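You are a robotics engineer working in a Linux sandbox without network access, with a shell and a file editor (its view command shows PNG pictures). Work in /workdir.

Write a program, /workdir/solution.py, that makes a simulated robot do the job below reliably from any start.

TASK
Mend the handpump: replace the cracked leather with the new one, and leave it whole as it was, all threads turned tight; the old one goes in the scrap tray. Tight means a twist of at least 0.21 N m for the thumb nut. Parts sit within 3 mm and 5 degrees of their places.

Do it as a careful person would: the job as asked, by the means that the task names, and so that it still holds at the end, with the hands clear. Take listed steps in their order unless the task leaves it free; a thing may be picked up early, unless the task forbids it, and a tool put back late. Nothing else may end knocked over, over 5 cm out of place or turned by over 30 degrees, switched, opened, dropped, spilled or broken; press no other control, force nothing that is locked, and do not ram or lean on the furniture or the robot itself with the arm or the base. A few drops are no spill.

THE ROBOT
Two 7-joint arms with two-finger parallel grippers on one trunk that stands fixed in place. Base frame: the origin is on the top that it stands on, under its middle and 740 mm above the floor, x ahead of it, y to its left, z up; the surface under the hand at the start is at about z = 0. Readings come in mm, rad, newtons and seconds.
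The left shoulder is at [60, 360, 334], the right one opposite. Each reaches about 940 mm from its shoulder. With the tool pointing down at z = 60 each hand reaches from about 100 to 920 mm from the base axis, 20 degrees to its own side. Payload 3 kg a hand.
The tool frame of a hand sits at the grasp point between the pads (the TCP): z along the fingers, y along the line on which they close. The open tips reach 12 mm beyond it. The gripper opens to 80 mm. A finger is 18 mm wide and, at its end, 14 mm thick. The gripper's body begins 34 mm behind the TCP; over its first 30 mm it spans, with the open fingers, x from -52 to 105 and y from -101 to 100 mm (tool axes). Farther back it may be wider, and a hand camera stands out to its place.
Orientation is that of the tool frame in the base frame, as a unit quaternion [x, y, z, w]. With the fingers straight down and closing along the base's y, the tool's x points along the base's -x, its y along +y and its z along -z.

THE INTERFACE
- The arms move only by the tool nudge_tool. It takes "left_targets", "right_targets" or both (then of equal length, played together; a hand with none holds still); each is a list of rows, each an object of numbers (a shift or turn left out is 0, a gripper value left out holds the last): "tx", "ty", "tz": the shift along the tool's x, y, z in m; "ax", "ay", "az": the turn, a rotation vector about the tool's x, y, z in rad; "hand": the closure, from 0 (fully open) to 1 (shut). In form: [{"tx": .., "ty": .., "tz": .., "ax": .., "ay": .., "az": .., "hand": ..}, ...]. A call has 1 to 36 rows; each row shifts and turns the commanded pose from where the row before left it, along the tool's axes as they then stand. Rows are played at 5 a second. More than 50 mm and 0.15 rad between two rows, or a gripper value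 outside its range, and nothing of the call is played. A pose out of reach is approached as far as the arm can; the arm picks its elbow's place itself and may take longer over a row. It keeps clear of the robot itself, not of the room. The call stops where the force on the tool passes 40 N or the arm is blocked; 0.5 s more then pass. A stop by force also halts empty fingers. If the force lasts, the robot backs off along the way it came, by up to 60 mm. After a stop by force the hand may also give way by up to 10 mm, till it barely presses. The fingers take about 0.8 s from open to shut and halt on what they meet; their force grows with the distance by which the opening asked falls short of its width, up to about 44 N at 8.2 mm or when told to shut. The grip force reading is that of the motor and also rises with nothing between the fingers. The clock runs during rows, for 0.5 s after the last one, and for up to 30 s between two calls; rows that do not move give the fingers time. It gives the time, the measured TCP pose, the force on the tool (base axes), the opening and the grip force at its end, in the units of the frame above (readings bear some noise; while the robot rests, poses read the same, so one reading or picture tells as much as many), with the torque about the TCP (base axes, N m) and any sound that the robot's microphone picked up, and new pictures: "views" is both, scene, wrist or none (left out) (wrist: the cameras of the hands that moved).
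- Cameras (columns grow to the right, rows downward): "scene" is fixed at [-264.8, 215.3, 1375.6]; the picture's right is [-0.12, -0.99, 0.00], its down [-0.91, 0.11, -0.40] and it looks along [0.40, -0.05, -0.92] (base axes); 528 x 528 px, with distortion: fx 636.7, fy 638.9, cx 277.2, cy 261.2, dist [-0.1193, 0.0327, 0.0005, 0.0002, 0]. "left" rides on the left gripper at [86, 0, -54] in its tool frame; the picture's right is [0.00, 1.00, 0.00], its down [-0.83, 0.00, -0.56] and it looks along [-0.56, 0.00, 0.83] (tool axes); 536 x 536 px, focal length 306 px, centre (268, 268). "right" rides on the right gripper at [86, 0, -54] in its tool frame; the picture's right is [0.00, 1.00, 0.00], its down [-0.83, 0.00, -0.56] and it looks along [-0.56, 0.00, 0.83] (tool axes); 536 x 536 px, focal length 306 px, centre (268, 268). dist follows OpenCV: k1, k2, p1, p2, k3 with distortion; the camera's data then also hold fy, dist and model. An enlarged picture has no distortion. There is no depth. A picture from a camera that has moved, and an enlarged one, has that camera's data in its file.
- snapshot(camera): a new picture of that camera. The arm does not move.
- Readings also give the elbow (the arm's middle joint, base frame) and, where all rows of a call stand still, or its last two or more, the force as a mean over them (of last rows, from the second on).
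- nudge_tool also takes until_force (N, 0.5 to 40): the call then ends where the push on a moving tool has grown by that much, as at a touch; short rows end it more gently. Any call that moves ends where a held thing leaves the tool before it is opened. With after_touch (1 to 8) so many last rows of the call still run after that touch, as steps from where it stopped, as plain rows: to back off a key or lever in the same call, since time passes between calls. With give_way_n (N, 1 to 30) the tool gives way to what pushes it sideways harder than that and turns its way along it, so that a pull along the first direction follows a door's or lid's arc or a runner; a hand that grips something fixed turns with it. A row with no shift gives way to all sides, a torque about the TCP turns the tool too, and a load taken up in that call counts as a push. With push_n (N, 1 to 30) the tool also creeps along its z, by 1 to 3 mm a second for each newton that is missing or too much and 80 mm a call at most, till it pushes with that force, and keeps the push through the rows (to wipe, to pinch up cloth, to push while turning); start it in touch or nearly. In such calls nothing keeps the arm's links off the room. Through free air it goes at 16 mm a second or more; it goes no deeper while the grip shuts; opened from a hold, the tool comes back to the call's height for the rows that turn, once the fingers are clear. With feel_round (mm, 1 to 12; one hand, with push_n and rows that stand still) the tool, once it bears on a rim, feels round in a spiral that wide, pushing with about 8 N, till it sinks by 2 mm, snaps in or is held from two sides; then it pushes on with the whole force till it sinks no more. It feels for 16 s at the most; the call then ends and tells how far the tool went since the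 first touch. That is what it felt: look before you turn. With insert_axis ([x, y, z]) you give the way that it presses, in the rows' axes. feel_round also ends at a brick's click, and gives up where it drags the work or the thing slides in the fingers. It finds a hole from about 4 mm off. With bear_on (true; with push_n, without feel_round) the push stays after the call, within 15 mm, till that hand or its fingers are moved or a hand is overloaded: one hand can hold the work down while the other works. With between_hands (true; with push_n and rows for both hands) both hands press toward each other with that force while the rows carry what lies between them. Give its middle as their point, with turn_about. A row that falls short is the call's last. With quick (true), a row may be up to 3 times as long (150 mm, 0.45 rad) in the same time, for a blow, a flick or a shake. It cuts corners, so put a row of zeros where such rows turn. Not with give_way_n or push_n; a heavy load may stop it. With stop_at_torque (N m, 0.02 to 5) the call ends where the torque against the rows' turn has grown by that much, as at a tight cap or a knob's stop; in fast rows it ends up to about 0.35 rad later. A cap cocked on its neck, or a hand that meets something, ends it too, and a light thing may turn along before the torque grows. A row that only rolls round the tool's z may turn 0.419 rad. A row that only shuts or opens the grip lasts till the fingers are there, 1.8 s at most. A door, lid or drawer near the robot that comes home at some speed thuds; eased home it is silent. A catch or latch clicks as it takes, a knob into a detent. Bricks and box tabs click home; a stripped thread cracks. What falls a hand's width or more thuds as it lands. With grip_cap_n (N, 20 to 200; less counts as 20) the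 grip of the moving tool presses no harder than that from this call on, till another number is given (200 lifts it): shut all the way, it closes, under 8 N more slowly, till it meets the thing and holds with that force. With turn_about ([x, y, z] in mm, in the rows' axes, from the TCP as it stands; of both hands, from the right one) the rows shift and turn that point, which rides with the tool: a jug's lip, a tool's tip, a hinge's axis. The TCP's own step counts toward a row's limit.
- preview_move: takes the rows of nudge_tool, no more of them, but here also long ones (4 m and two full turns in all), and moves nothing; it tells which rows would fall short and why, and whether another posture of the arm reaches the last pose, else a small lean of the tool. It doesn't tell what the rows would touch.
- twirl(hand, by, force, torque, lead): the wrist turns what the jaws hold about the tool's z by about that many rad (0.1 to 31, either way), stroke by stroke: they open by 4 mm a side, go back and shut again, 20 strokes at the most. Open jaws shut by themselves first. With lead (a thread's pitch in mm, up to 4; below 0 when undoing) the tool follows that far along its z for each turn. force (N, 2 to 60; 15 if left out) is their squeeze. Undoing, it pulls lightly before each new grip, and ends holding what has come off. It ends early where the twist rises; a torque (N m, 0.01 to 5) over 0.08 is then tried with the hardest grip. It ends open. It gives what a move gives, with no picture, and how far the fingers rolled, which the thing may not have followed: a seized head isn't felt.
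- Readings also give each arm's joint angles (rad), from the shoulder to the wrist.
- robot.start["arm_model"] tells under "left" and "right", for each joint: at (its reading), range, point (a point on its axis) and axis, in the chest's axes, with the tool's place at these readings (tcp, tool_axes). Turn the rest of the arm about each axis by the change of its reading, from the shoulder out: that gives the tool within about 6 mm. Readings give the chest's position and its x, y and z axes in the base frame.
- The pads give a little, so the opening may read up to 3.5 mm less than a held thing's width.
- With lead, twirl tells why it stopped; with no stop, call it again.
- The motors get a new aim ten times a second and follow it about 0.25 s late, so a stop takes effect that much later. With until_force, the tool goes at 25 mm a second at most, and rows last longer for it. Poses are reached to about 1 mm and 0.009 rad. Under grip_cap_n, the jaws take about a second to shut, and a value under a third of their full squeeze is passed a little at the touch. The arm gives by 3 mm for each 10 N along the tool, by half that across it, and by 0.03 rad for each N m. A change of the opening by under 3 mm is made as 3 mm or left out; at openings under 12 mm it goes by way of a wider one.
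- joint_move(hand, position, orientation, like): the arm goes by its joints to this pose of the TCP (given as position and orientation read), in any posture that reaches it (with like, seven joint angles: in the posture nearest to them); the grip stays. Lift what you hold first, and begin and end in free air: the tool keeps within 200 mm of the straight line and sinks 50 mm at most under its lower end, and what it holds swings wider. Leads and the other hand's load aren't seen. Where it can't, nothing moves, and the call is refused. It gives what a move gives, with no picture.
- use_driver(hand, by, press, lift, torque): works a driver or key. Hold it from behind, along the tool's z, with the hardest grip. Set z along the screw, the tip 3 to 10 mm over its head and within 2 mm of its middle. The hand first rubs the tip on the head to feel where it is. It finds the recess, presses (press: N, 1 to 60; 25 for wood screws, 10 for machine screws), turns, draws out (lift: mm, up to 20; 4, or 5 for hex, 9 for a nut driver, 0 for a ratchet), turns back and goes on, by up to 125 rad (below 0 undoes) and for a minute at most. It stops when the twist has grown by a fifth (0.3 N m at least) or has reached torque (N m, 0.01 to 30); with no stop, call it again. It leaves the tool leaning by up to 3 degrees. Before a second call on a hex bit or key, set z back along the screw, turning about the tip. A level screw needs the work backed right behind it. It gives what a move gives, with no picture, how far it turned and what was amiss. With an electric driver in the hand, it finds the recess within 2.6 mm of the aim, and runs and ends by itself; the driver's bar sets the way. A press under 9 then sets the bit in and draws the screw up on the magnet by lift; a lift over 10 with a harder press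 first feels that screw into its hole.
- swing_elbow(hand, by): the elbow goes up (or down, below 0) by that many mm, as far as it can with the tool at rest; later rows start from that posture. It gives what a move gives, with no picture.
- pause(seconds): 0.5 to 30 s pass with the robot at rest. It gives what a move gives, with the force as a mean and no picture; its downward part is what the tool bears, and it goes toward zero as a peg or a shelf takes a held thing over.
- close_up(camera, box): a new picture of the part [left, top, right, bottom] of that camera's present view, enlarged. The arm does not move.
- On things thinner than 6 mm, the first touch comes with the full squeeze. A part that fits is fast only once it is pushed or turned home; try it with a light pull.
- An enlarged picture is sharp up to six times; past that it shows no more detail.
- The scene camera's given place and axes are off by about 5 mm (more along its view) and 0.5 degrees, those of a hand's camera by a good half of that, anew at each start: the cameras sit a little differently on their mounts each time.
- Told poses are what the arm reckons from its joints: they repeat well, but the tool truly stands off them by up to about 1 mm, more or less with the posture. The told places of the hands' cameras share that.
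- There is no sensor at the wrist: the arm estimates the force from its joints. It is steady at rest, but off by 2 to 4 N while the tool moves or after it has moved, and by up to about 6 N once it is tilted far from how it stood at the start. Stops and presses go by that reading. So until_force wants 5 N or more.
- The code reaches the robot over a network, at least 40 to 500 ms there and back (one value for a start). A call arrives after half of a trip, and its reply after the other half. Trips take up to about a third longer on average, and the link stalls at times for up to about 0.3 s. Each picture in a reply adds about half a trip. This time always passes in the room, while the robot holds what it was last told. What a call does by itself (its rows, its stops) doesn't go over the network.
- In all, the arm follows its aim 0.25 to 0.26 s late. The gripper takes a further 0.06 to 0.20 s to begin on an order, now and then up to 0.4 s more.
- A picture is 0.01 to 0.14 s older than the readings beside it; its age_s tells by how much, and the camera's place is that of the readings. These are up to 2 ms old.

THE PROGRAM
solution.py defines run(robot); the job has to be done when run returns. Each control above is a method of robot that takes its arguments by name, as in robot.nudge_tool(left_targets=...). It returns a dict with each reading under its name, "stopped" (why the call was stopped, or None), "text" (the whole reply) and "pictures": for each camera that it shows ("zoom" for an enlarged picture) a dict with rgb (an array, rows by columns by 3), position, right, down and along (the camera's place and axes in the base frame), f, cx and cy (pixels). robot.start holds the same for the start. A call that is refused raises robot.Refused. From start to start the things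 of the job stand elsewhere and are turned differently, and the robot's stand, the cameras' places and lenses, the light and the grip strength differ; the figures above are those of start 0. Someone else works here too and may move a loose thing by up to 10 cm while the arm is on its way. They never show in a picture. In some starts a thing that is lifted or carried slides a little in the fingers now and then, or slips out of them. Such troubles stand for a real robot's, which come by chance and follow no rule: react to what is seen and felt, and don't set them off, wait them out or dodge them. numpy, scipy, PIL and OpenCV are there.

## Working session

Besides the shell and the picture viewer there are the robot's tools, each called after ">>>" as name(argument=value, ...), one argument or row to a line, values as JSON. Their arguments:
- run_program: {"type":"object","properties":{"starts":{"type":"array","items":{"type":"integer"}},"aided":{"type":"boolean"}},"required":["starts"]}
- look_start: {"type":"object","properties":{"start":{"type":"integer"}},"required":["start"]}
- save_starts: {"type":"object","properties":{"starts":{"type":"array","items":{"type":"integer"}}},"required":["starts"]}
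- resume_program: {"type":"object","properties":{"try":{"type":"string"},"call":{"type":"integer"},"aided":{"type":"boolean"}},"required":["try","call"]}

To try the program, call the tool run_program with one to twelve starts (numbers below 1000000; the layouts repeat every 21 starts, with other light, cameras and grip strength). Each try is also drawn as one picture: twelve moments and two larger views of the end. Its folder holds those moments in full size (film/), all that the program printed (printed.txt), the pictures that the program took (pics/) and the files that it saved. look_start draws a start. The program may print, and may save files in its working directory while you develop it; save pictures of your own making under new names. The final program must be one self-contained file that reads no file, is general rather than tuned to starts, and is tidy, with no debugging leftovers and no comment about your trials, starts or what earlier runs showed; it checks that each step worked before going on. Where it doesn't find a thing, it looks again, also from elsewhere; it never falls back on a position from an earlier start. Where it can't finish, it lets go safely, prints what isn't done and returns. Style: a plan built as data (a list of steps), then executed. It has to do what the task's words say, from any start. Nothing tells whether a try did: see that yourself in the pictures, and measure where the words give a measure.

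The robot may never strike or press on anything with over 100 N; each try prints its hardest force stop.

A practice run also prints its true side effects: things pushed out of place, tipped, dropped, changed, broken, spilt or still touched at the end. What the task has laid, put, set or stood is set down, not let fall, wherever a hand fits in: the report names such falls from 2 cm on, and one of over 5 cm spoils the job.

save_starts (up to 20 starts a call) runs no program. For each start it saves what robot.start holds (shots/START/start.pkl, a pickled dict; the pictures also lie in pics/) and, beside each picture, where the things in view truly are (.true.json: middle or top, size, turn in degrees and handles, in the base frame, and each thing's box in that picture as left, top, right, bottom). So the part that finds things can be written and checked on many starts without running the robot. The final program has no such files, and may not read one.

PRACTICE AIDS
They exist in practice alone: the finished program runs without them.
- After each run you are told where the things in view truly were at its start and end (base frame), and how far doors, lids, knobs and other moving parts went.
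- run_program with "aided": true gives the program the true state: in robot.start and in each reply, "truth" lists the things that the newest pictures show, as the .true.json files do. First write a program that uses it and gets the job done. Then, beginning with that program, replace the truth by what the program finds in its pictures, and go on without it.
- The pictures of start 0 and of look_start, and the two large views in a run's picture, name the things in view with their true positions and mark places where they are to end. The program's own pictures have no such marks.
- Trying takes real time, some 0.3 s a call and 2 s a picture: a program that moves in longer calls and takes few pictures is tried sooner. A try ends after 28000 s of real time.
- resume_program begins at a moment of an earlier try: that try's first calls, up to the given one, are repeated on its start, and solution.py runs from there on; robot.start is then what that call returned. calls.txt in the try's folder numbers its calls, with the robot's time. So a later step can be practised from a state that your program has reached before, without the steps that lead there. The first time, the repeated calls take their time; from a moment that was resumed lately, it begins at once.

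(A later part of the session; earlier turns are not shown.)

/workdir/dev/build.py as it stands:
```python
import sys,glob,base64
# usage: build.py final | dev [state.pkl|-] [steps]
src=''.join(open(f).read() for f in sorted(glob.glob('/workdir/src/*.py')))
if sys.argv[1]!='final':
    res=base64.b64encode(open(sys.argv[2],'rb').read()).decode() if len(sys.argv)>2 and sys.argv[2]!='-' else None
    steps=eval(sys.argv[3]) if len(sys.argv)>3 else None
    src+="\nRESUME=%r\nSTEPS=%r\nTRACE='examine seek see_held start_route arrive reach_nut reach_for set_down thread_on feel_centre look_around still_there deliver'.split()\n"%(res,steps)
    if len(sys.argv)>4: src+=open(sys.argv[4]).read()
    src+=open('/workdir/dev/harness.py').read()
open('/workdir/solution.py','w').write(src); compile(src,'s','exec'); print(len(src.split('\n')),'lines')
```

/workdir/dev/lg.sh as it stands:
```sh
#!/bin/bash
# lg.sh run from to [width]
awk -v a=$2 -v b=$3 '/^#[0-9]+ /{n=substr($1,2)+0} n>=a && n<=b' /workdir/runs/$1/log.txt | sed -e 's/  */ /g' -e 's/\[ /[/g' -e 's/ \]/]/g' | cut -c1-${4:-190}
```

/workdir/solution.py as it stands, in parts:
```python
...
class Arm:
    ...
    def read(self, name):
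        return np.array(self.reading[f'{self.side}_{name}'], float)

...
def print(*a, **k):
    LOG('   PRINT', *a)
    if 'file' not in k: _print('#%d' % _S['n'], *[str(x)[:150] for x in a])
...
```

```bash
cd /workdir && sh dev/lg.sh 035_start116 326 420 230 | grep -v "^ *fit" | grep -v "joint [lr]\|close [lr] tNone $\|still_there\|examine . [lrt]" | cut -c1-210 | head -50; ls runs/035_start116/pics | sed -n 1,200p | grep -n "25[34]" 
```

```text
 > examine . pump (432.9 -387.5 73.4 y176.9 t36.6) -> (431.3 -389.8 71.7 y174.1 t36.3) share 0.36 n 32 [0.2s]
 > seek pump . . -> False [5.5s]
 > look_around pump -> False [56.8s]
 PRINT lift off the pump: the pump is not to be seen
=== step 6 () after call 328
#329 snaps l tNone 
#330 snaps r tNone 
 > examine . pump (280.1 58.5 47.1 y26.0 t73.4) -> (279.8 57.8 46.0 y26.6 t73.0) share 0.89 n 304 [0.6s]
 > examine . pump (267.3 77.6 18.4 y5.6 t39.6) -> (265.0 75.1 22.4 y8.0 t29.8) share 0.42 n 59 [0.5s]
 > examine . pump (186.5 26.2 74.0 y-88.7 t0.0) -> (186.6 25.0 74.0 y-89.3 t0.0) share 0.48 n 71 [0.2s]
 > examine . pump (202.1 21.8 0.0 y-94.5 t0.0) -> (203.4 22.2 -0.0 y-94.7 t0.0) share 0.28 n 18 [0.2s]
 > examine . pump (274.2 124.7 27.2 y-38.5 t22.1) -> (276.4 126.5 23.2 y-39.8 t25.7) share 0.30 n 42 [0.5s]
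 > examine . pump (277.4 83.2 84.8 y75.6 t101.6) -> (277.0 87.6 81.6 y57.2 t99.2) share 0.39 n 67 [0.5s]
 > seek pump . . -> True [25.7s]
=== step 6 ('pump',) after call 348
#353 nudge r t791.7 r1 [299.9 -360. 681.4 -179.89 -4.13 0.] e[0.11 0.13 0.17] lag0.11 F[-0.9 -0.6 0.5] Tz-0.18 w76.4 g0 
#359 previ r tNone ['every row is in reach']
 > arrive right pump [1.06 0.36 0.53 2.25 -1.39 1.2 -2.08] [0.95 0.65 0.22 1.71 -0.5 1.99 -0.24] . -> True [0.8s]
 > start_route pump (279.8 57.8 46.0 y26.6 t73.0) . False -> right [9.7s]
 > examine . pump (279.8 57.8 46.0 y26.6 t73.0) 1.4 -> (280.6 53.9 42.6 y24.9 t73.9) share 0.77 n 105 [0.5s]
#361 nudge r t801.8 r3 [205.7 155.5 104.3 80.04 -9.9 55.95] e[-0.23 -0.42 0.07] lag-0.14 F[-0.9 -2.6 1.3] Tz-0.12 w76.4 g0 
#362 nudge r t804.6 r11 [252.1 157.7 73.1 80.22 -9.78 55.78] e[0.42 0.2 -0.64] lag-0.06 F[-1.5 -2. 0.3] Tz0.06 w76.4 g0 
 > reach_for right pump (279.8 57.8 46.0 y26.6 t73.0) [248.98 160.34 78.79 80.37 -11.04 55.36] -> (-105.4 0.5 37.6 y-0.1 t110.0) [0.5s]
#363 nudge r t806.0 r2 [252.1 157.7 73.4 80.04 -9.9 55.95] e[0.42 0.2 -0.34] lag-0.14 F[-1.3 -2.5 0.8] Tz0.02 w51.7 g34 
#364 nudge r t808.5 r9 [252.1 157.4 100.4 80.24 -9.88 55.89] e[0.39 -0.08 -0.28] lag0.05 F[0.5 -2. -4.1] Tz0.05 w51.9 g35 
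#365 nudge r t809.7 r3 [249. 160.3 120.7 80.13 -11. 55.64] e[-0. -0.07 -0.06] lag-0.26 F[-0.4 -3.4 -4.9] Tz0.05 w51.9 g35 
#366 nudge r t817.5 r36 [330.3 -59.5 158.7 -89.98 -70.19 0.11] e[0.28 0.49 13.66] lag0.02 F[0.4 0. -6.5] Tz-0.19 w51.9 g35 
#367 nudge r t818.3 r1 [330.2 -59.6 144.9 -89.87 -70.08 0.09] e[0.18 0.39 -0.14] lag0.13 F[0. -0.6 -7.2] Tz0.12 w51.9 g35 
#368 snaps r tNone brass p[341 -57 117] y-90 t1 
 > see_held right pump (-105.4 0.5 37.6 y-0.1 t110.0) . -> (-103.6 -0.4 36.1 y1.4 t111.0) abs (330.4 -58.3 35.2 y-90.4 t1.0) [0.4s]
#369 nudge r t819.7 r1 [329.8 -62.8 143.1 -89.48 -69.09 -0.04] e[-0.12 0.48 0.43] lag0.01 F[0.2 -1.4 -8.1] Tz-0.13 w51.9 g35 
#370 nudge r t824.2 r21 [329.7 -63.4 109.9 -89.46 -69.2 0.08] e[-0.21 -0.09 8.25] lag0.03 F[-0.6 0.3 -6.7] Tz0.03 w51.9 g35 ['stopped in row 19 (right hand): the force on the tool changed by as much as was aske
 > set_down right pump End[330. -60. 112. -90. -70. 0.] -> None [0.0s]
 > deliver right pump End[248.98 160.34 78.79 80.37 -11.04 55.36] End[330. -60. 112. -90. -70. 0.] -> None [0.5s]
#371 nudge r t825.4 r2 [329.7 -63.4 109.9 -89.46 -69.2 0.08] e[-0.23 -0.09 0.] lag0.03 F[-0.7 -0.1 -2.1] Tz0.18 w75.8 g0 
#372 nudge r t827.8 r9 [329.2 1.7 175.1 -89.35 -69.09 0.05] e[-0.23 -0.33 0.12] lag0.14 F[-0.7 -1.6 -1.3] Tz0.07 w75.8 g0 
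#378 snaps l tNone brass p[340 -60 82] y-90 t0 
#379 snaps r tNone 
=== step 7 ('cracked leather',) after call 385
#389 nudge r t847.3 r1 [299.8 -360.3 681.5 -179.77 -3.67 -0.11] e[0.01 -0.17 0.27] lag0.23 F[0.5 -0.7 0.9] Tz-0.15 w43.9 g0 
#393 previ r tNone ['every row is in reach']
 > arrive right cracked leather [0.5 -0.11 0.78 2.69 0.16 0.54 -0.42] [0.62 0.7 0.58 1.84 -0.54 0.76 -0.04] . -> True [0.2s]
 > start_route cracked leather (186.2 29.8 70.0 y-90.1 t0.0) . False -> right [4.1s]
 > examine . cracked leather (186.2 29.8 70.0 y-90.1 t0.0) 1.4 -> (185.3 29.1 70.0 y-89.7 t0.0) share 0.88 n 67 [0.1s]
#395 nudge r t853.4 r1 [186.2 30.2 144.5 -90.16 -0.16 -0.] e[-0.02 0.37 0.3] lag-0.05 F[0.5 -1.4 2.4] Tz-0.26 w43.9 g0 
#396 nudge r t856.2 r11 [186.3 30. 89.2 -90.16 -0.16 -0.] e[0.08 0.17 0.] lag-0.05 F[-0.3 -1.9 2.1] Tz-0.05 w43.9 g0 
 > reach_for right cracked leather (186.2 29.8 70.0 y-90.1 t0.0) [186.22 29.83 89.2 -90.11 0. -0.] -> (0.1 0.1 19.2 y-0.1 t179.8) [0.1s]
#397 nudge r t858.8 r2 [186.7 30.1 88.9 -90.16 -0.08 -0.08] e[0.48 0.27 -0.3] lag-0.05 F[0.5 -1.7 1.8] Tz-0.06 w19.6 g18 
#398 nudge r t861.2 r9 [185.9 29.9 116. -90.16 -0.16 -0.] e[-0.32 0.07 -0.2] lag-0.05 F[-0.6 -1.4 -0.7] Tz-0.34 w19.6 g19 
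#399 nudge r t862.2 r2 [186. 29.6 131.2 -90.16 -0.16 -0.] e[-0.22 -0.23 0.] lag-0.05 F[0. -0.9 0.3] Tz-0.34 w19.6 g18 
137:254_zoom.json
138:254_zoom.png
```

View /workdir/runs/035_start116/film.png

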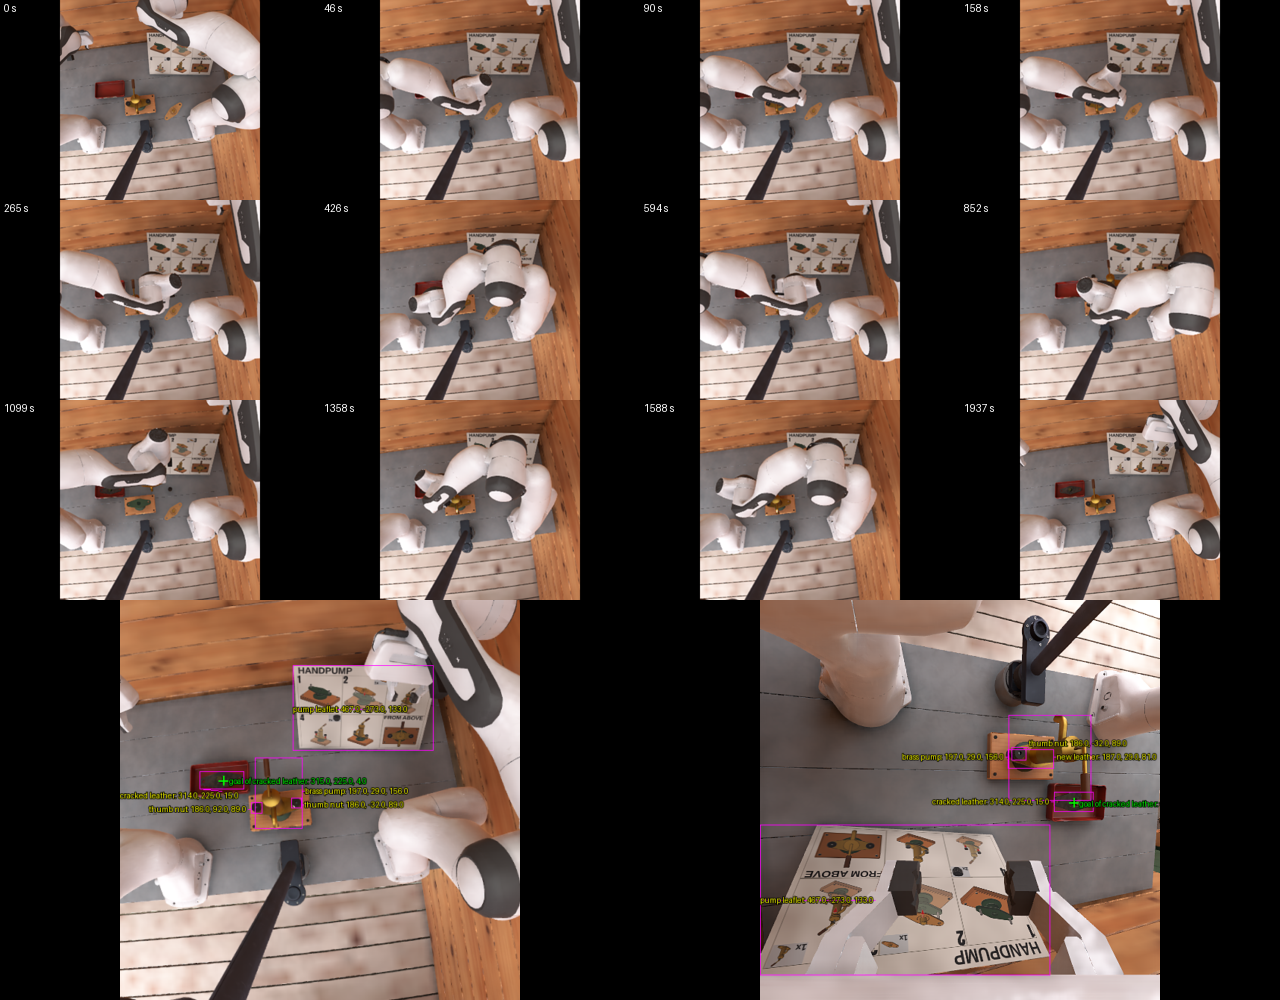

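```bash
cd /workdir && cat src/a_*.py src/b_*.py src/c_*.py
```

```text
"""Mend the handpump.

Both thumb nuts are undone and laid on the bench, the pump is lifted off, the cracked leather goes
to the scrap tray and the new one onto the studs; then the pump and the nuts go back and the nuts
are turned tight.  Lengths are in mm and angles in degrees, except joint angles (rad).

A pose is a 4 x 4 matrix.  A stance is a pose of the tool, written as (x, y, z, azimuth, lean, roll):
the tool's x points to the azimuth, the wrist leans that way, and the jaws close off level by the roll.
"""
import itertools
from collections import namedtuple

import cv2
import numpy as np
from scipy.spatial.transform import Rotation

UP = np.array([0., 0., 1.])
SIDES = ('left', 'right')
RANDOM = np.random.default_rng(0)


class Trouble(Exception):
    """An attempt did not work out."""


# ---------------------------------------------------------------------------------------- geometry

def unit(v):
    return np.asarray(v, float) / np.linalg.norm(v, axis=-1, keepdims=True)


def wrap(angle):
    return (angle + 180.) % 360. - 180.


def heading(angle):
    return np.array([np.cos(np.radians(angle)), np.sin(np.radians(angle)), 0. * angle]).T


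def turn(axis, angle):
    return Rotation.from_euler(axis, angle, degrees=True).as_matrix()


def pose(place=(0, 0, 0), axes=np.eye(3)):
    T = np.eye(4)
    T[:3, :3], T[:3, 3] = axes, place
    return T


def level(x, y, z, yaw=0.):
    return pose((x, y, z), turn('z', yaw))


def inverse(T):
    return np.linalg.inv(T)


def apply(T, points):
    return np.asarray(points, float) @ T[:3, :3].T + T[:3, 3]


def riding(poses, points):
    """Where points lie that ride with each of many poses."""
    return points[..., :3] @ poses[:, :3, :3].transpose(0, 2, 1) + poses[:, None, :3, 3]


def nudged(T, changes):
    """A pose shifted along, and turned about, its own axes; one pose for each row of changes."""
    steps = np.tile(np.eye(4), (len(changes), 1, 1))
    steps[:, :3, :3], steps[:, :3, 3] = Rotation.from_rotvec(changes[:, 3:], degrees=True).as_matrix(), changes[:, :3]
    return T @ steps


def yaw_of(T):
    return np.degrees(np.arctan2(T[1, 0], T[0, 0]))


def tilt_of(T):
    return np.degrees(np.arccos(np.clip(T[2, 2], -1, 1)))


def apart(A, B):
    """Distance and angle between two poses."""
    angle = Rotation.from_matrix(A[:3, :3].T @ B[:3, :3]).magnitude()
    return np.linalg.norm(A[:3, 3] - B[:3, 3]), np.degrees(angle)


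def stance(place, azimuth, lean):
    return np.array([*place, azimuth, lean, 0.])


def tool_pose(s):
    """The pose of a stance, or the poses of many."""
    (ca, cl, cr), (sa, sl, sr) = np.cos(np.radians(s.T[3:])), np.sin(np.radians(s.T[3:]))
    zero = 0 * ca
    ahead, across, down = np.array([[ca, sa, zero, zero], [sa * cr, -ca * cr, sr, zero], [sa * sr, -ca * sr, -cr, zero]])
    return np.array([cl * ahead + sl * down, across, cl * down - sl * ahead, [*s.T[:3], zero + 1]]).T


def stance_of(T, near=0.):
    """The stance of a pose, or the stances of many, with the azimuth that lies nearest to `near`."""
    x, y, z, place = T.T[:, :3]
    azimuth = near + wrap(np.degrees(np.arctan2(y[0], -y[1])) - near)
    ahead = heading(azimuth).T
    lean, roll = np.degrees([np.arctan2(-(z * ahead).sum(0), (x * ahead).sum(0)), np.arcsin(y[2].clip(-1, 1))])
    return np.array([*place, azimuth, lean, roll]).T


def shifted(s, by):
    return s + by @ np.eye(3, 6)


def raised(s, height):
    return shifted(s, np.multiply.outer(height, UP))


def swung(s, angle):
    return s + np.multiply.outer(angle, np.eye(6)[3])


def backed(s, distance):
    return shifted(s, -distance * tool_pose(s)[..., :3, 2])


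def between(a, b, step, swing):
    """The stances after a up to b, at most `step` and `swing` apart; a and b may be many."""
    count = max(np.linalg.norm((b - a)[..., :3], axis=-1).max() / step,
                np.linalg.norm((b - a)[..., 3:], axis=-1).max() / swing)
    return np.linspace(a, b, max(1, int(np.ceil(count - 1e-6))) + 1)[1:]


# A solid is a rectangle with round corners, drawn out along its z and swollen on all sides.
Solid = namedtuple('Solid', 'pose half corner swell')


def block(low, high, corner=0., axes=np.eye(3)):
    low, high = np.array(low, float), np.array(high, float)
    return Solid(pose((low + high) / 2, axes), (high - low) / 2, corner, 0.)


def post(x, y, radius, low, high):
    return block((x - radius, y - radius, low), (x + radius, y + radius, high), radius)


def rod(a, b, radius):
    a, b = np.array(a, float), np.array(b, float)
    axes = Rotation.align_vectors([unit(b - a)], [UP])[0].as_matrix()
    return Solid(pose((a + b) / 2, axes), np.array([radius, radius, np.linalg.norm(b - a) / 2]), radius, 0.)


def ball(centre, radius):
    return Solid(pose(centre), np.zeros(3), 0., radius)


def placed(T, solids, swell=0.):
    return [Solid(T @ s.pose, s.half, s.corner, s.swell + swell) for s in solids]


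class Solids:
    """Distances from many points to the nearest of many solids."""

    def __init__(self, solids):
        poses = np.array([s.pose for s in solids], np.float32)
        self.axes = poses[:, :3, :3].transpose(1, 2, 0).reshape(3, -1)
        self.shift = np.einsum('ki,kij->jk', poses[:, :3, 3], poses[:, :3, :3]).reshape(-1)
        self.corner = np.array([s.corner for s in solids], np.float32)
        self.swell = np.array([s.swell for s in solids], np.float32)
        self.core = np.array([s.half - [s.corner, s.corner, 0] for s in solids], np.float32).T

    def distance(self, points):
        local = points.reshape(-1, 3).astype(np.float32) @ self.axes - self.shift
        out = np.maximum(np.abs(local).reshape(len(local), 3, -1) - self.core, 0) ** 2
        side = np.maximum(np.sqrt(out[:, 0] + out[:, 1]) - self.corner, 0)
        return (np.sqrt(side ** 2 + out[:, 2]) - self.swell).min(1).reshape(points.shape[:-1])

    def hide(self, points, eye):
        """Which points lie behind a solid, seen from `eye`."""
        reach = np.linalg.norm(eye - points, axis=1)
        rays, gone = unit(eye - points), np.ones(len(points))
        hidden = np.zeros(len(points), bool)
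        for _ in range(48):
            going = np.flatnonzero(~hidden & (gone < reach - 4))
            if not len(going):
                break
            free = self.distance(points[going] + gone[going, None] * rays[going])
            hidden[going] = free <= 0
            gone[going] += np.maximum(free, 1.5 + gone[going] / 30)
        return hidden


# ------------------------------------------------------------------------------ edges of the things

# An edge is a table of rows: point, tangent, outward direction, tone.  The tone says how the
# channels of a picture change on the way out, and how much any change at all counts.
DARK, LIGHT, WARM, BRASS, RED, ANY = range(6)
TONES = np.array([[6, 0, 0, 0], [-6, 0, 0, 0], [0, -3, -15, .25], [0, 0, -14, .5], [0, -9, 13, .15], [0, 0, 0, 1.]])
ANY_TONE = np.array([5., 14., 14.])


def edge_rows(points, tangents, outward, tone):
    points = np.asarray(points, float)
    return np.c_[points, np.broadcast_to(tangents, points.shape), np.broadcast_to(outward, points.shape),
                 np.full(len(points), tone)]


def segment(a, b, outward, tone, count=8):
    return edge_rows(np.linspace(a, b, count), unit(np.subtract(b, a)), unit(outward), tone)


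def circle(x, y, radius, count, start=0., end=360.):
    """An outline: points and outward normals in the plane z = 0."""
    normals = np.array([heading(a) for a in start + (np.arange(count) + .5) * (end - start) / count])
    return [x, y, 0] + radius * normals, normals


def hull(discs, spacing):
    """The outline of a belt laid anticlockwise round discs (x, y, radius)."""
    def bearing(a, b):
        return np.degrees(np.arctan2(b[1] - a[1], b[0] - a[0]) - np.arccos((a[2] - b[2]) / np.hypot(b[0] - a[0], b[1] - a[1])))
    parts = []
    for before, a, b in zip(np.roll(discs, 1, 0), discs, np.roll(discs, -1, 0)):
        end = bearing(a, b)
        sweep = (end - bearing(before, a)) % 360
        parts.append(circle(*a, max(1, int(np.radians(sweep) * a[2] / spacing * 1.5)), end - sweep, end))
        ends = [[d[0], d[1], 0] + d[2] * heading(end) for d in (a, b)]
        line = np.linspace(*ends, int(np.linalg.norm(ends[1] - ends[0]) / spacing) + 2)[1:-1]
        parts.append((line, np.broadcast_to(heading(end), line.shape)))
    return tuple(np.concatenate(p) for p in zip(*parts))


def rectangle(x, y, corner, spacing):
    return hull([(i * (x - corner), j * (y - corner), corner) for i, j in ((1, 1), (-1, 1), (-1, -1), (1, -1))], spacing)


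def rim(outline, z, tone, way=1.):
    """An outline at the top (way 1) or the bottom (way -1) of a thing, or round a level face (way 0)."""
    points, normals = outline
    return edge_rows(points + z * UP, np.cross(UP, normals), unit(normals + way * UP), tone)


def hole(x, radius, z, tone):
    points, normals = circle(x, 0, radius, 14)
    return rim((points, -normals), z, tone, 0.)


def silhouette(outline, low, high, eye, tone, ends=(True, True)):
    """The rims that bound an upright prism as seen from `eye`."""
    near = ((eye - outline[0]) * outline[1]).sum(1) > 0
    bottom, top = rim(outline, low, tone, -1.), rim(outline, high, tone)
    return np.r_[bottom[(near if eye[2] > low else ~near) & ends[0]], top[(~near if eye[2] > high else near) & ends[1]]]


def flanks(a, b, radius, eye, tone, count=6):
    """The two straight outlines of a cylinder from a to b."""
    a, b = np.array(a, float), np.array(b, float)
    axis = unit(b - a)
    sight = eye - a - ((eye - a) @ axis) * axis
    k = radius / max(np.linalg.norm(sight), radius)
    if k > .8:
        return np.zeros((0, 10))
    normals = [k * unit(sight) + s * np.sqrt(1 - k * k) * np.cross(axis, unit(sight)) for s in (1, -1)]
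    return np.concatenate([segment(a + radius * n, b + radius * n, n, tone, count) for n in normals])


# ------------------------------------------------------------------------------------------ vision

def bilinear(image, uv):
    uv = (uv - .5).astype(np.float32)
    return cv2.remap(image, uv[..., 0], uv[..., 1], cv2.INTER_LINEAR, borderMode=cv2.BORDER_REPLICATE)


def told_camera(picture):
    axes = np.array([picture['right'], picture['down'], picture['along']], float).T
    return pose(picture['position'], Rotation.from_matrix(axes).as_matrix())


class View:
    """A picture with its camera; the channels are log brightness, redness and yellowness."""

    def __init__(self, picture, camera, screens=()):
        self.camera, self.eye, self.screens = camera, camera[:3, 3], list(screens)
        self.f, self.centre = picture['f'], np.array([picture['cx'], picture['cy']])
        self.size = np.array(picture['rgb'].shape[1::-1])
        r, g, b = cv2.split(cv2.GaussianBlur(picture['rgb'].astype(np.float32), (0, 0), .8))
        total = r + g + b + 30
        self.channels = np.dstack([np.log(total), (r - g) / total, (g - b) / total])

    def project(self, points):
        local = (points - self.eye) @ self.camera[:3, :3]
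        return self.centre + self.f * local[..., :2] / np.maximum(local[..., 2:], 1.)

    def inside(self, uv, border=3.):
        return ((uv > border) & (uv < self.size - border)).all(-1)

    def sees(self, points, solids):
        seen = self.inside(self.project(points))
        if self.screens + solids:
            seen[seen] = ~Solids(self.screens + solids).hide(points[seen], self.eye)
        return seen

    def rays(self, uv):
        return unit(np.c_[(uv - self.centre) / self.f, np.ones(len(uv))] @ self.camera[:3, :3].T)

    def brass(self, solids):
        """For each pixel, from 0 to 1, how much it looks like brass; those that show the solids count half."""
        yellow = self.channels[..., 2] - .8 * np.maximum(self.channels[..., 1] - .06, 0)
        brass = np.clip((yellow - np.median(yellow)) / .12, 0, 1).astype(np.float32)
        rows, columns = np.nonzero(brass > .2)
        rays = self.rays(np.c_[columns, rows] + .5)
        known = Solids(solids).hide(self.eye + rays * (self.eye[2] - 1) / np.maximum(-rays[:, 2:], .2), self.eye)
        brass[rows[known], columns[known]] /= 2
        return brass

    def from_above(self, corner, step):
        """The homography from the cells of a level grid to this picture."""
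        lens = np.array([[self.f, 0, self.centre[0] - .5], [0, self.f, self.centre[1] - .5], [0, 0, 1]])
        return lens @ self.camera[:3, :3].T @ np.c_[[step, 0, 0], [0, step, 0], corner - self.eye]


class Probe:
    """The edges of a thing near the pose T that one view should show."""

    def __init__(self, view, kind, T, others):
        rows = kind.edges(apply(inverse(T), view.eye))
        rows = rows[view.sees(apply(T, rows[:, :3] + 2.5 * rows[:, 6:9]), placed(T, kind.solids) + others)]
        self.view, self.rows, self.tones = view, rows, TONES[rows[:, 9].astype(int)]
        self.pixels = view.f / np.linalg.norm(apply(T, rows[:, :3]) - view.eye, axis=1)

    def lines(self, poses):
        """For each pose: where the edges lie in the picture, and the directions along them and out of the thing."""
        uv, ahead, outside = (self.view.project(riding(poses, self.rows[:, :3] + .2 * shift))
                              for shift in (0., self.rows[:, 3:6], self.rows[:, 6:9]))
        along = unit(ahead - uv + 1e-9)
        across = along[..., ::-1] * [1, -1]
        return uv, along, across * np.sign(((outside - uv) * across).sum(-1, keepdims=True))

    def strength(self, rise):
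        signed = (rise * self.tones[:, :3]).sum(-1)
        return np.maximum(signed + self.tones[:, 3] * np.linalg.norm(rise * ANY_TONE, axis=-1), 0)

    def contrast(self, poses, margin):
        """For each pose: how well the colours change across the edges, within a margin on either side."""
        reach = np.maximum(margin * self.pixels, 1.5)[:, None]
        image = cv2.blur(self.view.channels, (int(np.median(reach) / 2) * 2 + 1,) * 2)
        scores = []
        for batch in np.array_split(poses, 1 + len(poses) // 2000):
            uv, _, across = self.lines(batch)
            rise = bilinear(image, uv + reach * across) - bilinear(image, uv - reach * across)
            scores.append((np.tanh(self.strength(rise) / 2) * self.view.inside(uv)).sum(1))
        return np.concatenate(scores)

    def misses(self, T, window):
        """Per edge point: how many pixels it lies off the nearest edge, how the pose moves it, and its weight."""
        tolerance = 1.2 + window * self.pixels
        (uv, *moved), (along, *_), (across, *_) = self.lines(nudged(T, .05 * np.eye(7, 6, -1)))
        offsets = .5 * np.arange(-int(2 * tolerance.max()) - 7, int(2 * tolerance.max()) + 8)
        line = uv + offsets[:, None, None] * across
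        profile = sum(bilinear(self.view.channels, line + k * along) for k in (-2, -1, 0, 1, 2)) / 5
        strength = self.strength(profile[6:] - profile[:-6]) * self.view.inside(line[3:-3], 1)
        low, mid, high, offsets = strength[:-2], strength[1:-1], strength[2:], offsets[4:-4]
        nearness = np.maximum(1 - (offsets[:, None] / tolerance) ** 2, 0)
        merit = ((mid >= low) & (mid > high) & (mid > .35)) * mid * nearness
        pick = merit.argmax(0), np.arange(len(uv))
        bend = np.minimum(low[pick] - 2 * mid[pick] + high[pick], -1e-6)
        miss = offsets[pick[0]] + .25 * np.clip((low[pick] - high[pick]) / bend, -1, 1)
        weight = (merit[pick] > 0) * np.tanh(mid[pick]) * (nearness[pick] / np.hypot(.6, .25 * self.pixels)) ** 2
        return miss, ((moved - uv) * across).sum(2).T / .05, weight


def capture(probes, T, spans):
    """The pose within +-spans whose edges fall best on those in the pictures, by ever finer sampling."""
    radius = np.linalg.norm(probes[0].rows[:, :3], axis=1).mean()
    per_mm = np.repeat([1., np.degrees(1 / radius)], 3)
    margin = np.clip((spans / per_mm).max() / 2.5, 1.5, min(radius / 9, 6.))
    count = np.clip(3 * np.prod(np.maximum(2 * spans / per_mm / margin, 1)), 400, 8000)
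    changes = RANDOM.uniform(-spans, spans, (int(count), 6))
    while True:
        scores = sum(probe.contrast(nudged(T, changes), margin) for probe in probes)
        best = changes[np.argsort(-scores)[:20]]
        if margin < 1:
            return nudged(T, best)[0]
        changes = np.clip(np.repeat(best, 20, 0) + RANDOM.normal(0, margin / 2 * per_mm, (400, 6)), -spans, spans)
        margin *= .65


class Fit(namedtuple('Fit', 'pose found missed')):
    """A pose, with the numbers of edge points that the pictures bore out and did not."""

    @property
    def share(self):
        return self.found / max(self.found + self.missed, 1)

    @property
    def evidence(self):
        return self.found - self.missed


def fit(views, kind, guess, spans, slack, others=()):
    """Refine a pose by the thing's edges.

    `spans` is how far to search and `slack` how far the pose may be expected to stray, both as
    three shifts and three turns in the thing's axes.
    """
    def probes_at(T):
        probes = [probe for probe in (Probe(view, kind, T, list(others)) for view in views) if len(probe.rows)]
        return probes if sum(len(probe.rows) for probe in probes) >= 12 else []
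    T, probes, slack = guess, probes_at(guess), np.array(slack, float)
    if probes and any(spans):
        T = capture(probes, T, np.array(spans, float))
        probes = probes_at(T)
    if not probes:
        return Fit(guess, 0, 0)
    for window in (1.2, 1.2, .8, .6, .4, .4, .3, .3):
        miss, moves, weight = (np.concatenate(part) for part in zip(*(probe.misses(T, window) for probe in probes)))
        stray = inverse(guess) @ T
        stray = np.r_[stray[:3, 3], Rotation.from_matrix(stray[:3, :3]).as_rotvec(degrees=True)]
        normal = moves.T @ (moves * weight[:, None]) + np.diag(slack ** -2)
        T = nudged(T, np.linalg.solve(normal, moves.T @ (weight * miss) - stray / slack ** 2)[None])[0]
    return Fit(T, int(np.sum(weight > 0)), int(np.sum(weight == 0)))


def search(views, kind, low, high, z, step=5.):
    """Poses of an upright thing between two corners of the bench, the likeliest first."""
    shape = tuple(int(n) + 1 for n in (np.subtract(high, low) / step))
    rows = kind.edges(1e6 * UP)
    rows = rows[np.linspace(0, len(rows) - 1, min(len(rows), 44)).astype(int)]
    outward = rows[:, 6:9] * [kind.margin, kind.margin, 0] / np.sqrt(.5)
    yaws = np.arange(0, kind.period, 7.5)
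    score = np.zeros((len(yaws), shape[1], shape[0]), np.float32)
    for view, tone in itertools.product(views, set(rows[:, 9])):
        image = cv2.GaussianBlur(view.channels @ TONES[int(tone), :3].astype(np.float32), (0, 0), 1.)
        for (k, yaw), i in itertools.product(enumerate(yaws), np.flatnonzero(rows[:, 9] == tone)):
            outer, inner = (cv2.warpPerspective(image, view.from_above(apply(level(*low, z, yaw), p), step), shape,
                                                flags=cv2.WARP_INVERSE_MAP | cv2.INTER_NEAREST, borderValue=np.nan)
                            for p in (rows[i, :3] + outward[i], rows[i, :3] - outward[i]))
            rise = np.clip(outer - inner, -1, 1.25) - .25
            np.add(score[k], rise, out=score[k], where=np.isfinite(rise))
    best = score.max(0)
    rows_, columns = np.nonzero((best == cv2.dilate(best, np.ones((9, 9)))) & (best > .15 * len(rows)))
    return [level(low[0] + step * c, low[1] + step * r, z, yaws[score[:, r, c].argmax()])
            for r, c in sorted(zip(rows_, columns), key=lambda cell: -best[cell])]
```

```bash
cd /workdir && python3 dev/build.py final && python3 - <<'EOF'
import ast,re,collections
s=open('solution.py').read(); t=ast.parse(s)
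names=collections.Counter(re.findall(r'[A-Za-z_][A-Za-z_0-9]*',s))
defs=[]
for n in ast.walk(t):
    if isinstance(n,(ast.FunctionDef,ast.ClassDef)): defs.append(n.name)
for n in t.body:
    if isinstance(n,ast.Assign):
        for x in ast.walk(n.targets[0]):
            if isinstance(x,ast.Name): defs.append(x.id)
    if isinstance(n,(ast.Import,ast.ImportFrom)):
        defs+= [a.asname or a.name for a in n.names]
print('used once:',[d for d in defs if names[d]<2])
print('longest lines',sorted((len(l) for l in s.split('\n')),reverse=True)[:10], sum(len(l)>130 for l in s.split('\n')))
EOF
python3 -m pyflakes solution.py 2>&1 | head
```

```text
1917 lines
used once: ['run']
longest lines [141, 137, 136, 135, 134, 133, 133, 133, 132, 131] 11
python3.13: No module named pyflakes
```

```bash
cd /workdir && cp -r src dev/src_v9 && python3 dev/build.py dev
```

```text
2041 lines
```

>>> run_program(
  starts=[123,124,125,126,127,128,129,130,131,132,133,134],
  aided=true,
)

```text
start 123: the program ran to its end; ended at 1854 s after 873 calls; force stops 0; side effects: none; picture: runs/038_start123/film.png
truly, at the start (base frame, mm): new leather middle [173.0, -226.0, 11.0], turned -79.0 degrees; brass pump middle [197.0, 30.0, 156.0], turned -90.0 degrees; thumb nut middle [186.0, 92.0, 89.0], turned -90.0 degrees; thumb nut middle [186.0, -32.0, 89.0], turned -90.0 degrees; cracked leather middle [186.0, 30.0, 81.0], turned -90.0 degrees; pump leaflet middle [477.0, -202.0, 133.0], turned -75.0 degrees; scrap tray middle [366.0, 209.0, 16.0], turned -92.0 degrees
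truly, at the end (base frame, mm): new leather middle [185.0, 30.0, 81.0], turned -89.0 degrees; brass pump middle [197.0, 31.0, 156.0], turned -90.0 degrees; thumb nut middle [186.0, 92.0, 89.0], turned -53.0 degrees; thumb nut middle [186.0, -32.0, 89.0], turned -134.0 degrees; cracked leather middle [367.0, 207.0, 15.0], turned -92.0 degrees; scrap top [366.0, 209.0, 4.0], turned -92.0 degrees; pump leaflet middle [477.0, -202.0, 133.0], turned -75.0 degrees
#417 put the left nut on: the right arm stopped: stopped in row 2 (right hand): the held thing left the tool; the commanded pose is now the measured one
#873 Done. Twist in N m: left nut 0.45, right nut 0.60

start 124: the program ran to its end; ended at 1880 s after 804 calls; force stops 0; side effects: none; picture: runs/038_start124/film.png
truly, at the start (base frame, mm): new leather middle [226.0, -304.0, 11.0], turned 153.0 degrees; brass pump middle [197.0, -70.0, 156.0], turned -90.0 degrees; thumb nut middle [186.0, -8.0, 89.0], turned -90.0 degrees; thumb nut middle [186.0, -132.0, 89.0], turned -90.0 degrees; cracked leather middle [186.0, -70.0, 81.0], turned -90.0 degrees; pump leaflet middle [499.0, -307.0, 133.0], turned -98.0 degrees
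truly, at the end (base frame, mm): new leather middle [186.0, -70.0, 81.0], turned -90.0 degrees; brass pump middle [197.0, -69.0, 156.0], turned -90.0 degrees; thumb nut middle [186.0, -8.0, 89.0], turned -140.0 degrees; thumb nut middle [186.0, -132.0, 89.0], turned 107.0 degrees; cracked leather middle [231.0, 204.0, 15.0], turned -57.0 degrees; scrap top [228.0, 203.0, 4.0], turned -57.0 degrees; pump leaflet middle [499.0, -307.0, 133.0], turned -98.0 degrees
#138 the left arm does not get there
#354 lay the new leather on the base: the new leather is not where it was
#419 put the pump back: the fingers do not get round the pump
#804 Done. Twist in N m: left nut 0.51, right nut 0.55

start 125: the program ran to its end; ended at 1540 s after 650 calls; force stops 0; side effects: none; picture: runs/038_start125/film.png
truly, at the start (base frame, mm): new leather middle [89.0, -156.0, 11.0], turned 143.0 degrees; brass pump middle [197.0, 30.0, 156.0], turned -90.0 degrees; thumb nut middle [186.0, 92.0, 89.0], turned -90.0 degrees; thumb nut middle [186.0, -32.0, 89.0], turned -90.0 degrees; scrap top [290.0, 234.0, 4.0], turned -62.0 degrees; pump leaflet middle [465.0, -239.0, 133.0], turned -98.0 degrees
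truly, at the end (base frame, mm): new leather middle [186.0, 31.0, 81.0], turned -91.0 degrees; brass pump middle [197.0, 31.0, 156.0], turned -90.0 degrees; thumb nut middle [186.0, 92.0, 89.0], turned -107.0 degrees; thumb nut middle [186.0, -32.0, 89.0], turned -143.0 degrees; cracked leather middle [288.0, 235.0, 15.0], turned -62.0 degrees; scrap top [290.0, 234.0, 4.0], turned -62.0 degrees; pump leaflet middle [465.0, -239.0, 133.0], turned -98.0 degrees
#650 Done. Twist in N m: left nut 0.61, right nut 0.51

start 126: the program ran to its end; ended at 1676 s after 674 calls; force stops 0; side effects: none; picture: runs/038_start126/film.png
truly, at the start (base frame, mm): new leather middle [138.0, -95.0, 11.0], turned 149.0 degrees; brass pump middle [197.0, 80.0, 156.0], turned -90.0 degrees; thumb nut middle [186.0, 142.0, 89.0], turned -90.0 degrees; thumb nut middle [186.0, 18.0, 89.0], turned -90.0 degrees; scrap top [272.0, 355.0, 4.0], turned -116.0 degrees; pump leaflet middle [488.0, -112.0, 133.0], turned -85.0 degrees; scrap tray middle [272.0, 355.0, 16.0], turned -116.0 degrees
truly, at the end (base frame, mm): new leather middle [186.0, 81.0, 81.0], turned -90.0 degrees; brass pump middle [198.0, 81.0, 156.0], turned -90.0 degrees; thumb nut middle [186.0, 142.0, 89.0], turned -90.0 degrees; thumb nut middle [186.0, 18.0, 89.0], turned -153.0 degrees; cracked leather middle [275.0, 357.0, 15.0], turned -104.0 degrees; scrap top [272.0, 355.0, 4.0], turned -116.0 degrees
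#674 Done. Twist in N m: left nut 0.67, right nut 0.42

start 127: the program ran to its end; ended at 1760 s after 768 calls; force stops 0; side effects: none; picture: runs/038_start127/film.png
truly, at the start (base frame, mm): new leather middle [120.0, -231.0, 11.0], turned -6.0 degrees; brass pump middle [197.0, -70.0, 156.0], turned -90.0 degrees; thumb nut middle [186.0, -8.0, 89.0], turned -90.0 degrees; thumb nut middle [186.0, -132.0, 89.0], turned -90.0 degrees; cracked leather middle [186.0, -70.0, 81.0], turned -90.0 degrees; scrap top [185.0, 143.0, 4.0], turned -94.0 degrees; pump leaflet middle [518.0, -236.0, 133.0], turned -86.0 degrees
truly, at the end (base frame, mm): new leather middle [186.0, -71.0, 81.0], turned -90.0 degrees; brass pump middle [197.0, -70.0, 156.0], turned -90.0 degrees; thumb nut middle [186.0, -8.0, 89.0], turned -120.0 degrees; thumb nut middle [186.0, -132.0, 89.0], turned -88.0 degrees; cracked leather middle [188.0, 140.0, 15.0], turned -94.0 degrees; scrap top [185.0, 143.0, 4.0], turned -94.0 degrees
#341 lay the new leather on the base: the new leather is not where it was
#768 Done. Twist in N m: left nut 0.59, right nut 0.49

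start 128: the program ran to its end; ended at 1577 s after 636 calls; force stops 0; side effects: none; picture: runs/038_start128/film.png
truly, at the start (base frame, mm): new leather middle [111.0, -181.0, 11.0], turned -140.0 degrees; brass pump middle [197.0, -20.0, 156.0], turned -90.0 degrees; thumb nut middle [186.0, 42.0, 89.0], turned -90.0 degrees; thumb nut middle [186.0, -82.0, 89.0], turned -90.0 degrees; cracked leather middle [186.0, -20.0, 81.0], turned -90.0 degrees; scrap top [221.0, 189.0, 4.0], turned -78.0 degrees; pump leaflet middle [496.0, -164.0, 133.0], turned -99.0 degrees
truly, at the end (base frame, mm): new leather middle [186.0, -21.0, 81.0], turned -90.0 degrees; brass pump middle [197.0, -20.0, 156.0], turned -90.0 degrees; thumb nut middle [186.0, 42.0, 89.0], turned -150.0 degrees; thumb nut middle [186.0, -82.0, 89.0], turned -91.0 degrees; cracked leather middle [219.0, 188.0, 15.0], turned -78.0 degrees; scrap top [221.0, 189.0, 4.0], turned -78.0 degrees
#636 Done. Twist in N m: left nut 0.53, right nut 0.46

start 129: the program ran to its end; ended at 1477 s after 693 calls; force stops 0; side effects: none; picture: runs/038_start129/film.png
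truly, at the start (base frame, mm): new leather middle [90.0, -187.0, 11.0], turned 150.0 degrees; brass pump middle [197.0, 30.0, 156.0], turned -90.0 degrees; thumb nut middle [186.0, 92.0, 89.0], turned -90.0 degrees; thumb nut middle [186.0, -32.0, 89.0], turned -90.0 degrees; cracked leather middle [186.0, 30.0, 81.0], turned -90.0 degrees; scrap top [331.0, 333.0, 4.0], turned -59.0 degrees; pump leaflet middle [500.0, -216.0, 133.0], turned -80.0 degrees; scrap tray middle [331.0, 333.0, 16.0], turned -59.0 degrees
truly, at the end (base frame, mm): new leather middle [186.0, 29.0, 81.0], turned -90.0 degrees; brass pump middle [197.0, 30.0, 156.0], turned -90.0 degrees; thumb nut middle [186.0, 92.0, 89.0], turned -156.0 degrees; thumb nut middle [186.0, -32.0, 89.0], turned -167.0 degrees; cracked leather middle [332.0, 332.0, 15.0], turned -59.0 degrees; scrap top [331.0, 333.0, 4.0], turned -59.0 degrees; pump leaflet middle [500.0, -216.0, 133.0], turned -80.0 degrees
#377 put the left nut on: the left nut is not where it was
#693 Done. Twist in N m: left nut 0.59, right nut 0.45

start 130: the program ran to its end; ended at 1687 s after 746 calls; force stops 1, the hardest at 40 N; side effects: none; picture: runs/038_start130/film.png
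truly, at the start (base frame, mm): new leather middle [255.0, -247.0, 11.0], turned -87.0 degrees; brass pump middle [197.0, 30.0, 156.0], turned -90.0 degrees; thumb nut middle [186.0, 92.0, 89.0], turned -90.0 degrees; thumb nut middle [186.0, -32.0, 89.0], turned -90.0 degrees; cracked leather middle [186.0, 30.0, 81.0], turned -90.0 degrees; scrap top [360.0, 238.0, 4.0], turned -86.0 degrees; pump leaflet middle [475.0, -181.0, 133.0], turned -88.0 degrees; scrap tray middle [360.0, 238.0, 16.0], turned -86.0 degrees
truly, at the end (base frame, mm): new leather middle [186.0, 29.0, 81.0], turned -91.0 degrees; brass pump middle [197.0, 31.0, 156.0], turned -91.0 degrees; thumb nut middle [186.0, 92.0, 89.0], turned -144.0 degrees; thumb nut middle [186.0, -32.0, 89.0], turned -126.0 degrees; cracked leather middle [359.0, 237.0, 15.0], turned -87.0 degrees; scrap top [360.0, 239.0, 4.0], turned -86.0 degrees; pump leaflet middle [477.0, -181.0, 133.0], turned -88.0 degrees
#245 lift off the pump: the left arm stopped: stopped in row 3 (left hand): the force on the tool passed its limit at 40 N (the readings are from after the
#318 put the cracked leather in the scrap tray: the right arm stopped: stopped in row 9 (right hand): the held thing left the tool; the commanded pose is n
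#746 Done. Twist in N m: left nut 0.59, right nut 0.50

start 131: the program ran to its end; ended at 2048 s after 780 calls; force stops 0; side effects: none; picture: runs/038_start131/film.png
truly, at the start (base frame, mm): new leather middle [-2.0, -198.0, 11.0], turned -107.0 degrees; brass pump middle [147.0, -20.0, 156.0], turned -90.0 degrees; thumb nut middle [136.0, 42.0, 89.0], turned -90.0 degrees; thumb nut middle [136.0, -82.0, 89.0], turned -90.0 degrees; scrap top [316.0, 150.0, 4.0], turned -114.0 degrees; pump leaflet middle [427.0, -310.0, 133.0], turned -81.0 degrees; scrap tray middle [316.0, 150.0, 16.0], turned -114.0 degrees
truly, at the end (base frame, mm): new leather middle [136.0, -20.0, 81.0], turned -90.0 degrees; brass pump middle [147.0, -21.0, 156.0], turned -90.0 degrees; thumb nut middle [136.0, 42.0, 89.0], turned -120.0 degrees; thumb nut middle [136.0, -82.0, 89.0], turned -99.0 degrees; cracked leather middle [318.0, 152.0, 15.0], turned -114.0 degrees; scrap top [316.0, 150.0, 4.0], turned -114.0 degrees; pump leaflet middle [427.0, -310.0, 133.0], turned -81.0 degrees
#780 Done. Twist in N m: left nut 0.60, right nut 0.37

start 132: the program ran to its end; ended at 1885 s after 786 calls; force stops 0; side effects: none; picture: runs/038_start132/film.png
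truly, at the start (base frame, mm): new leather middle [75.0, -217.0, 11.0], turned -32.0 degrees; brass pump middle [147.0, -20.0, 156.0], turned -90.0 degrees; thumb nut middle [136.0, 42.0, 89.0], turned -90.0 degrees; thumb nut middle [136.0, -82.0, 89.0], turned -90.0 degrees; cracked leather middle [136.0, -20.0, 81.0], turned -90.0 degrees; scrap top [237.0, 291.0, 4.0], turned -117.0 degrees; pump leaflet middle [398.0, -176.0, 133.0], turned -98.0 degrees
truly, at the end (base frame, mm): new leather middle [136.0, -19.0, 81.0], turned -90.0 degrees; brass pump middle [147.0, -21.0, 156.0], turned -90.0 degrees; thumb nut middle [136.0, 42.0, 89.0], turned -128.0 degrees; thumb nut middle [136.0, -82.0, 89.0], turned -158.0 degrees; cracked leather middle [237.0, 290.0, 15.0], turned -135.0 degrees; scrap top [237.0, 291.0, 4.0], turned -117.0 degrees; pump leaflet middle [398.0, -176.0, 133.0], turned -98.0 degrees
#786 Done. Twist in N m: left nut 0.42, right nut 0.67

start 133: the program ran to its end; ended at 1684 s after 672 calls; force stops 0; side effects: none; picture: runs/038_start133/film.png
truly, at the start (base frame, mm): new leather middle [181.0, -163.0, 11.0], turned 93.0 degrees; brass pump middle [197.0, 30.0, 156.0], turned -90.0 degrees; thumb nut middle [186.0, 92.0, 89.0], turned -90.0 degrees; thumb nut middle [186.0, -32.0, 89.0], turned -90.0 degrees; cracked leather middle [186.0, 30.0, 81.0], turned -90.0 degrees; scrap top [339.0, 266.0, 4.0], turned -64.0 degrees; pump leaflet middle [369.0, -324.0, 133.0], turned -96.0 degrees; scrap tray middle [339.0, 266.0, 16.0], turned -64.0 degrees
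truly, at the end (base frame, mm): new leather middle [186.0, 31.0, 81.0], turned -90.0 degrees; brass pump middle [196.0, 30.0, 156.0], turned -90.0 degrees; thumb nut middle [186.0, 92.0, 89.0], turned -132.0 degrees; thumb nut middle [186.0, -32.0, 89.0], turned -136.0 degrees; cracked leather middle [338.0, 266.0, 15.0], turned -63.0 degrees; scrap top [339.0, 266.0, 4.0], turned -64.0 degrees; pump leaflet middle [369.0, -324.0, 133.0], turned -96.0 degrees
#672 Done. Twist in N m: left nut 0.53, right nut 0.49

start 134: the program ran to its end; ended at 1511 s after 649 calls; force stops 0; side effects: none; picture: runs/038_start134/film.png
truly, at the start (base frame, mm): new leather middle [94.0, -163.0, 11.0], turned -166.0 degrees; brass pump middle [197.0, 30.0, 156.0], turned -90.0 degrees; thumb nut middle [186.0, 92.0, 89.0], turned -90.0 degrees; thumb nut middle [186.0, -32.0, 89.0], turned -90.0 degrees; cracked leather middle [186.0, 30.0, 81.0], turned -90.0 degrees; pump leaflet middle [434.0, -292.0, 133.0], turned -83.0 degrees
truly, at the end (base frame, mm): new leather middle [186.0, 31.0, 81.0], turned -90.0 degrees; brass pump middle [197.0, 30.0, 156.0], turned -90.0 degrees; thumb nut middle [186.0, 92.0, 89.0], turned -133.0 degrees; thumb nut middle [186.0, -32.0, 89.0], turned -15.0 degrees; cracked leather middle [269.0, 257.0, 15.0], turned -72.0 degrees; scrap top [268.0, 255.0, 4.0], turned -72.0 degrees; pump leaflet middle [434.0, -292.0, 133.0], turned -83.0 degrees
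#649 Done. Twist in N m: left nut 0.68, right nut 0.60
```

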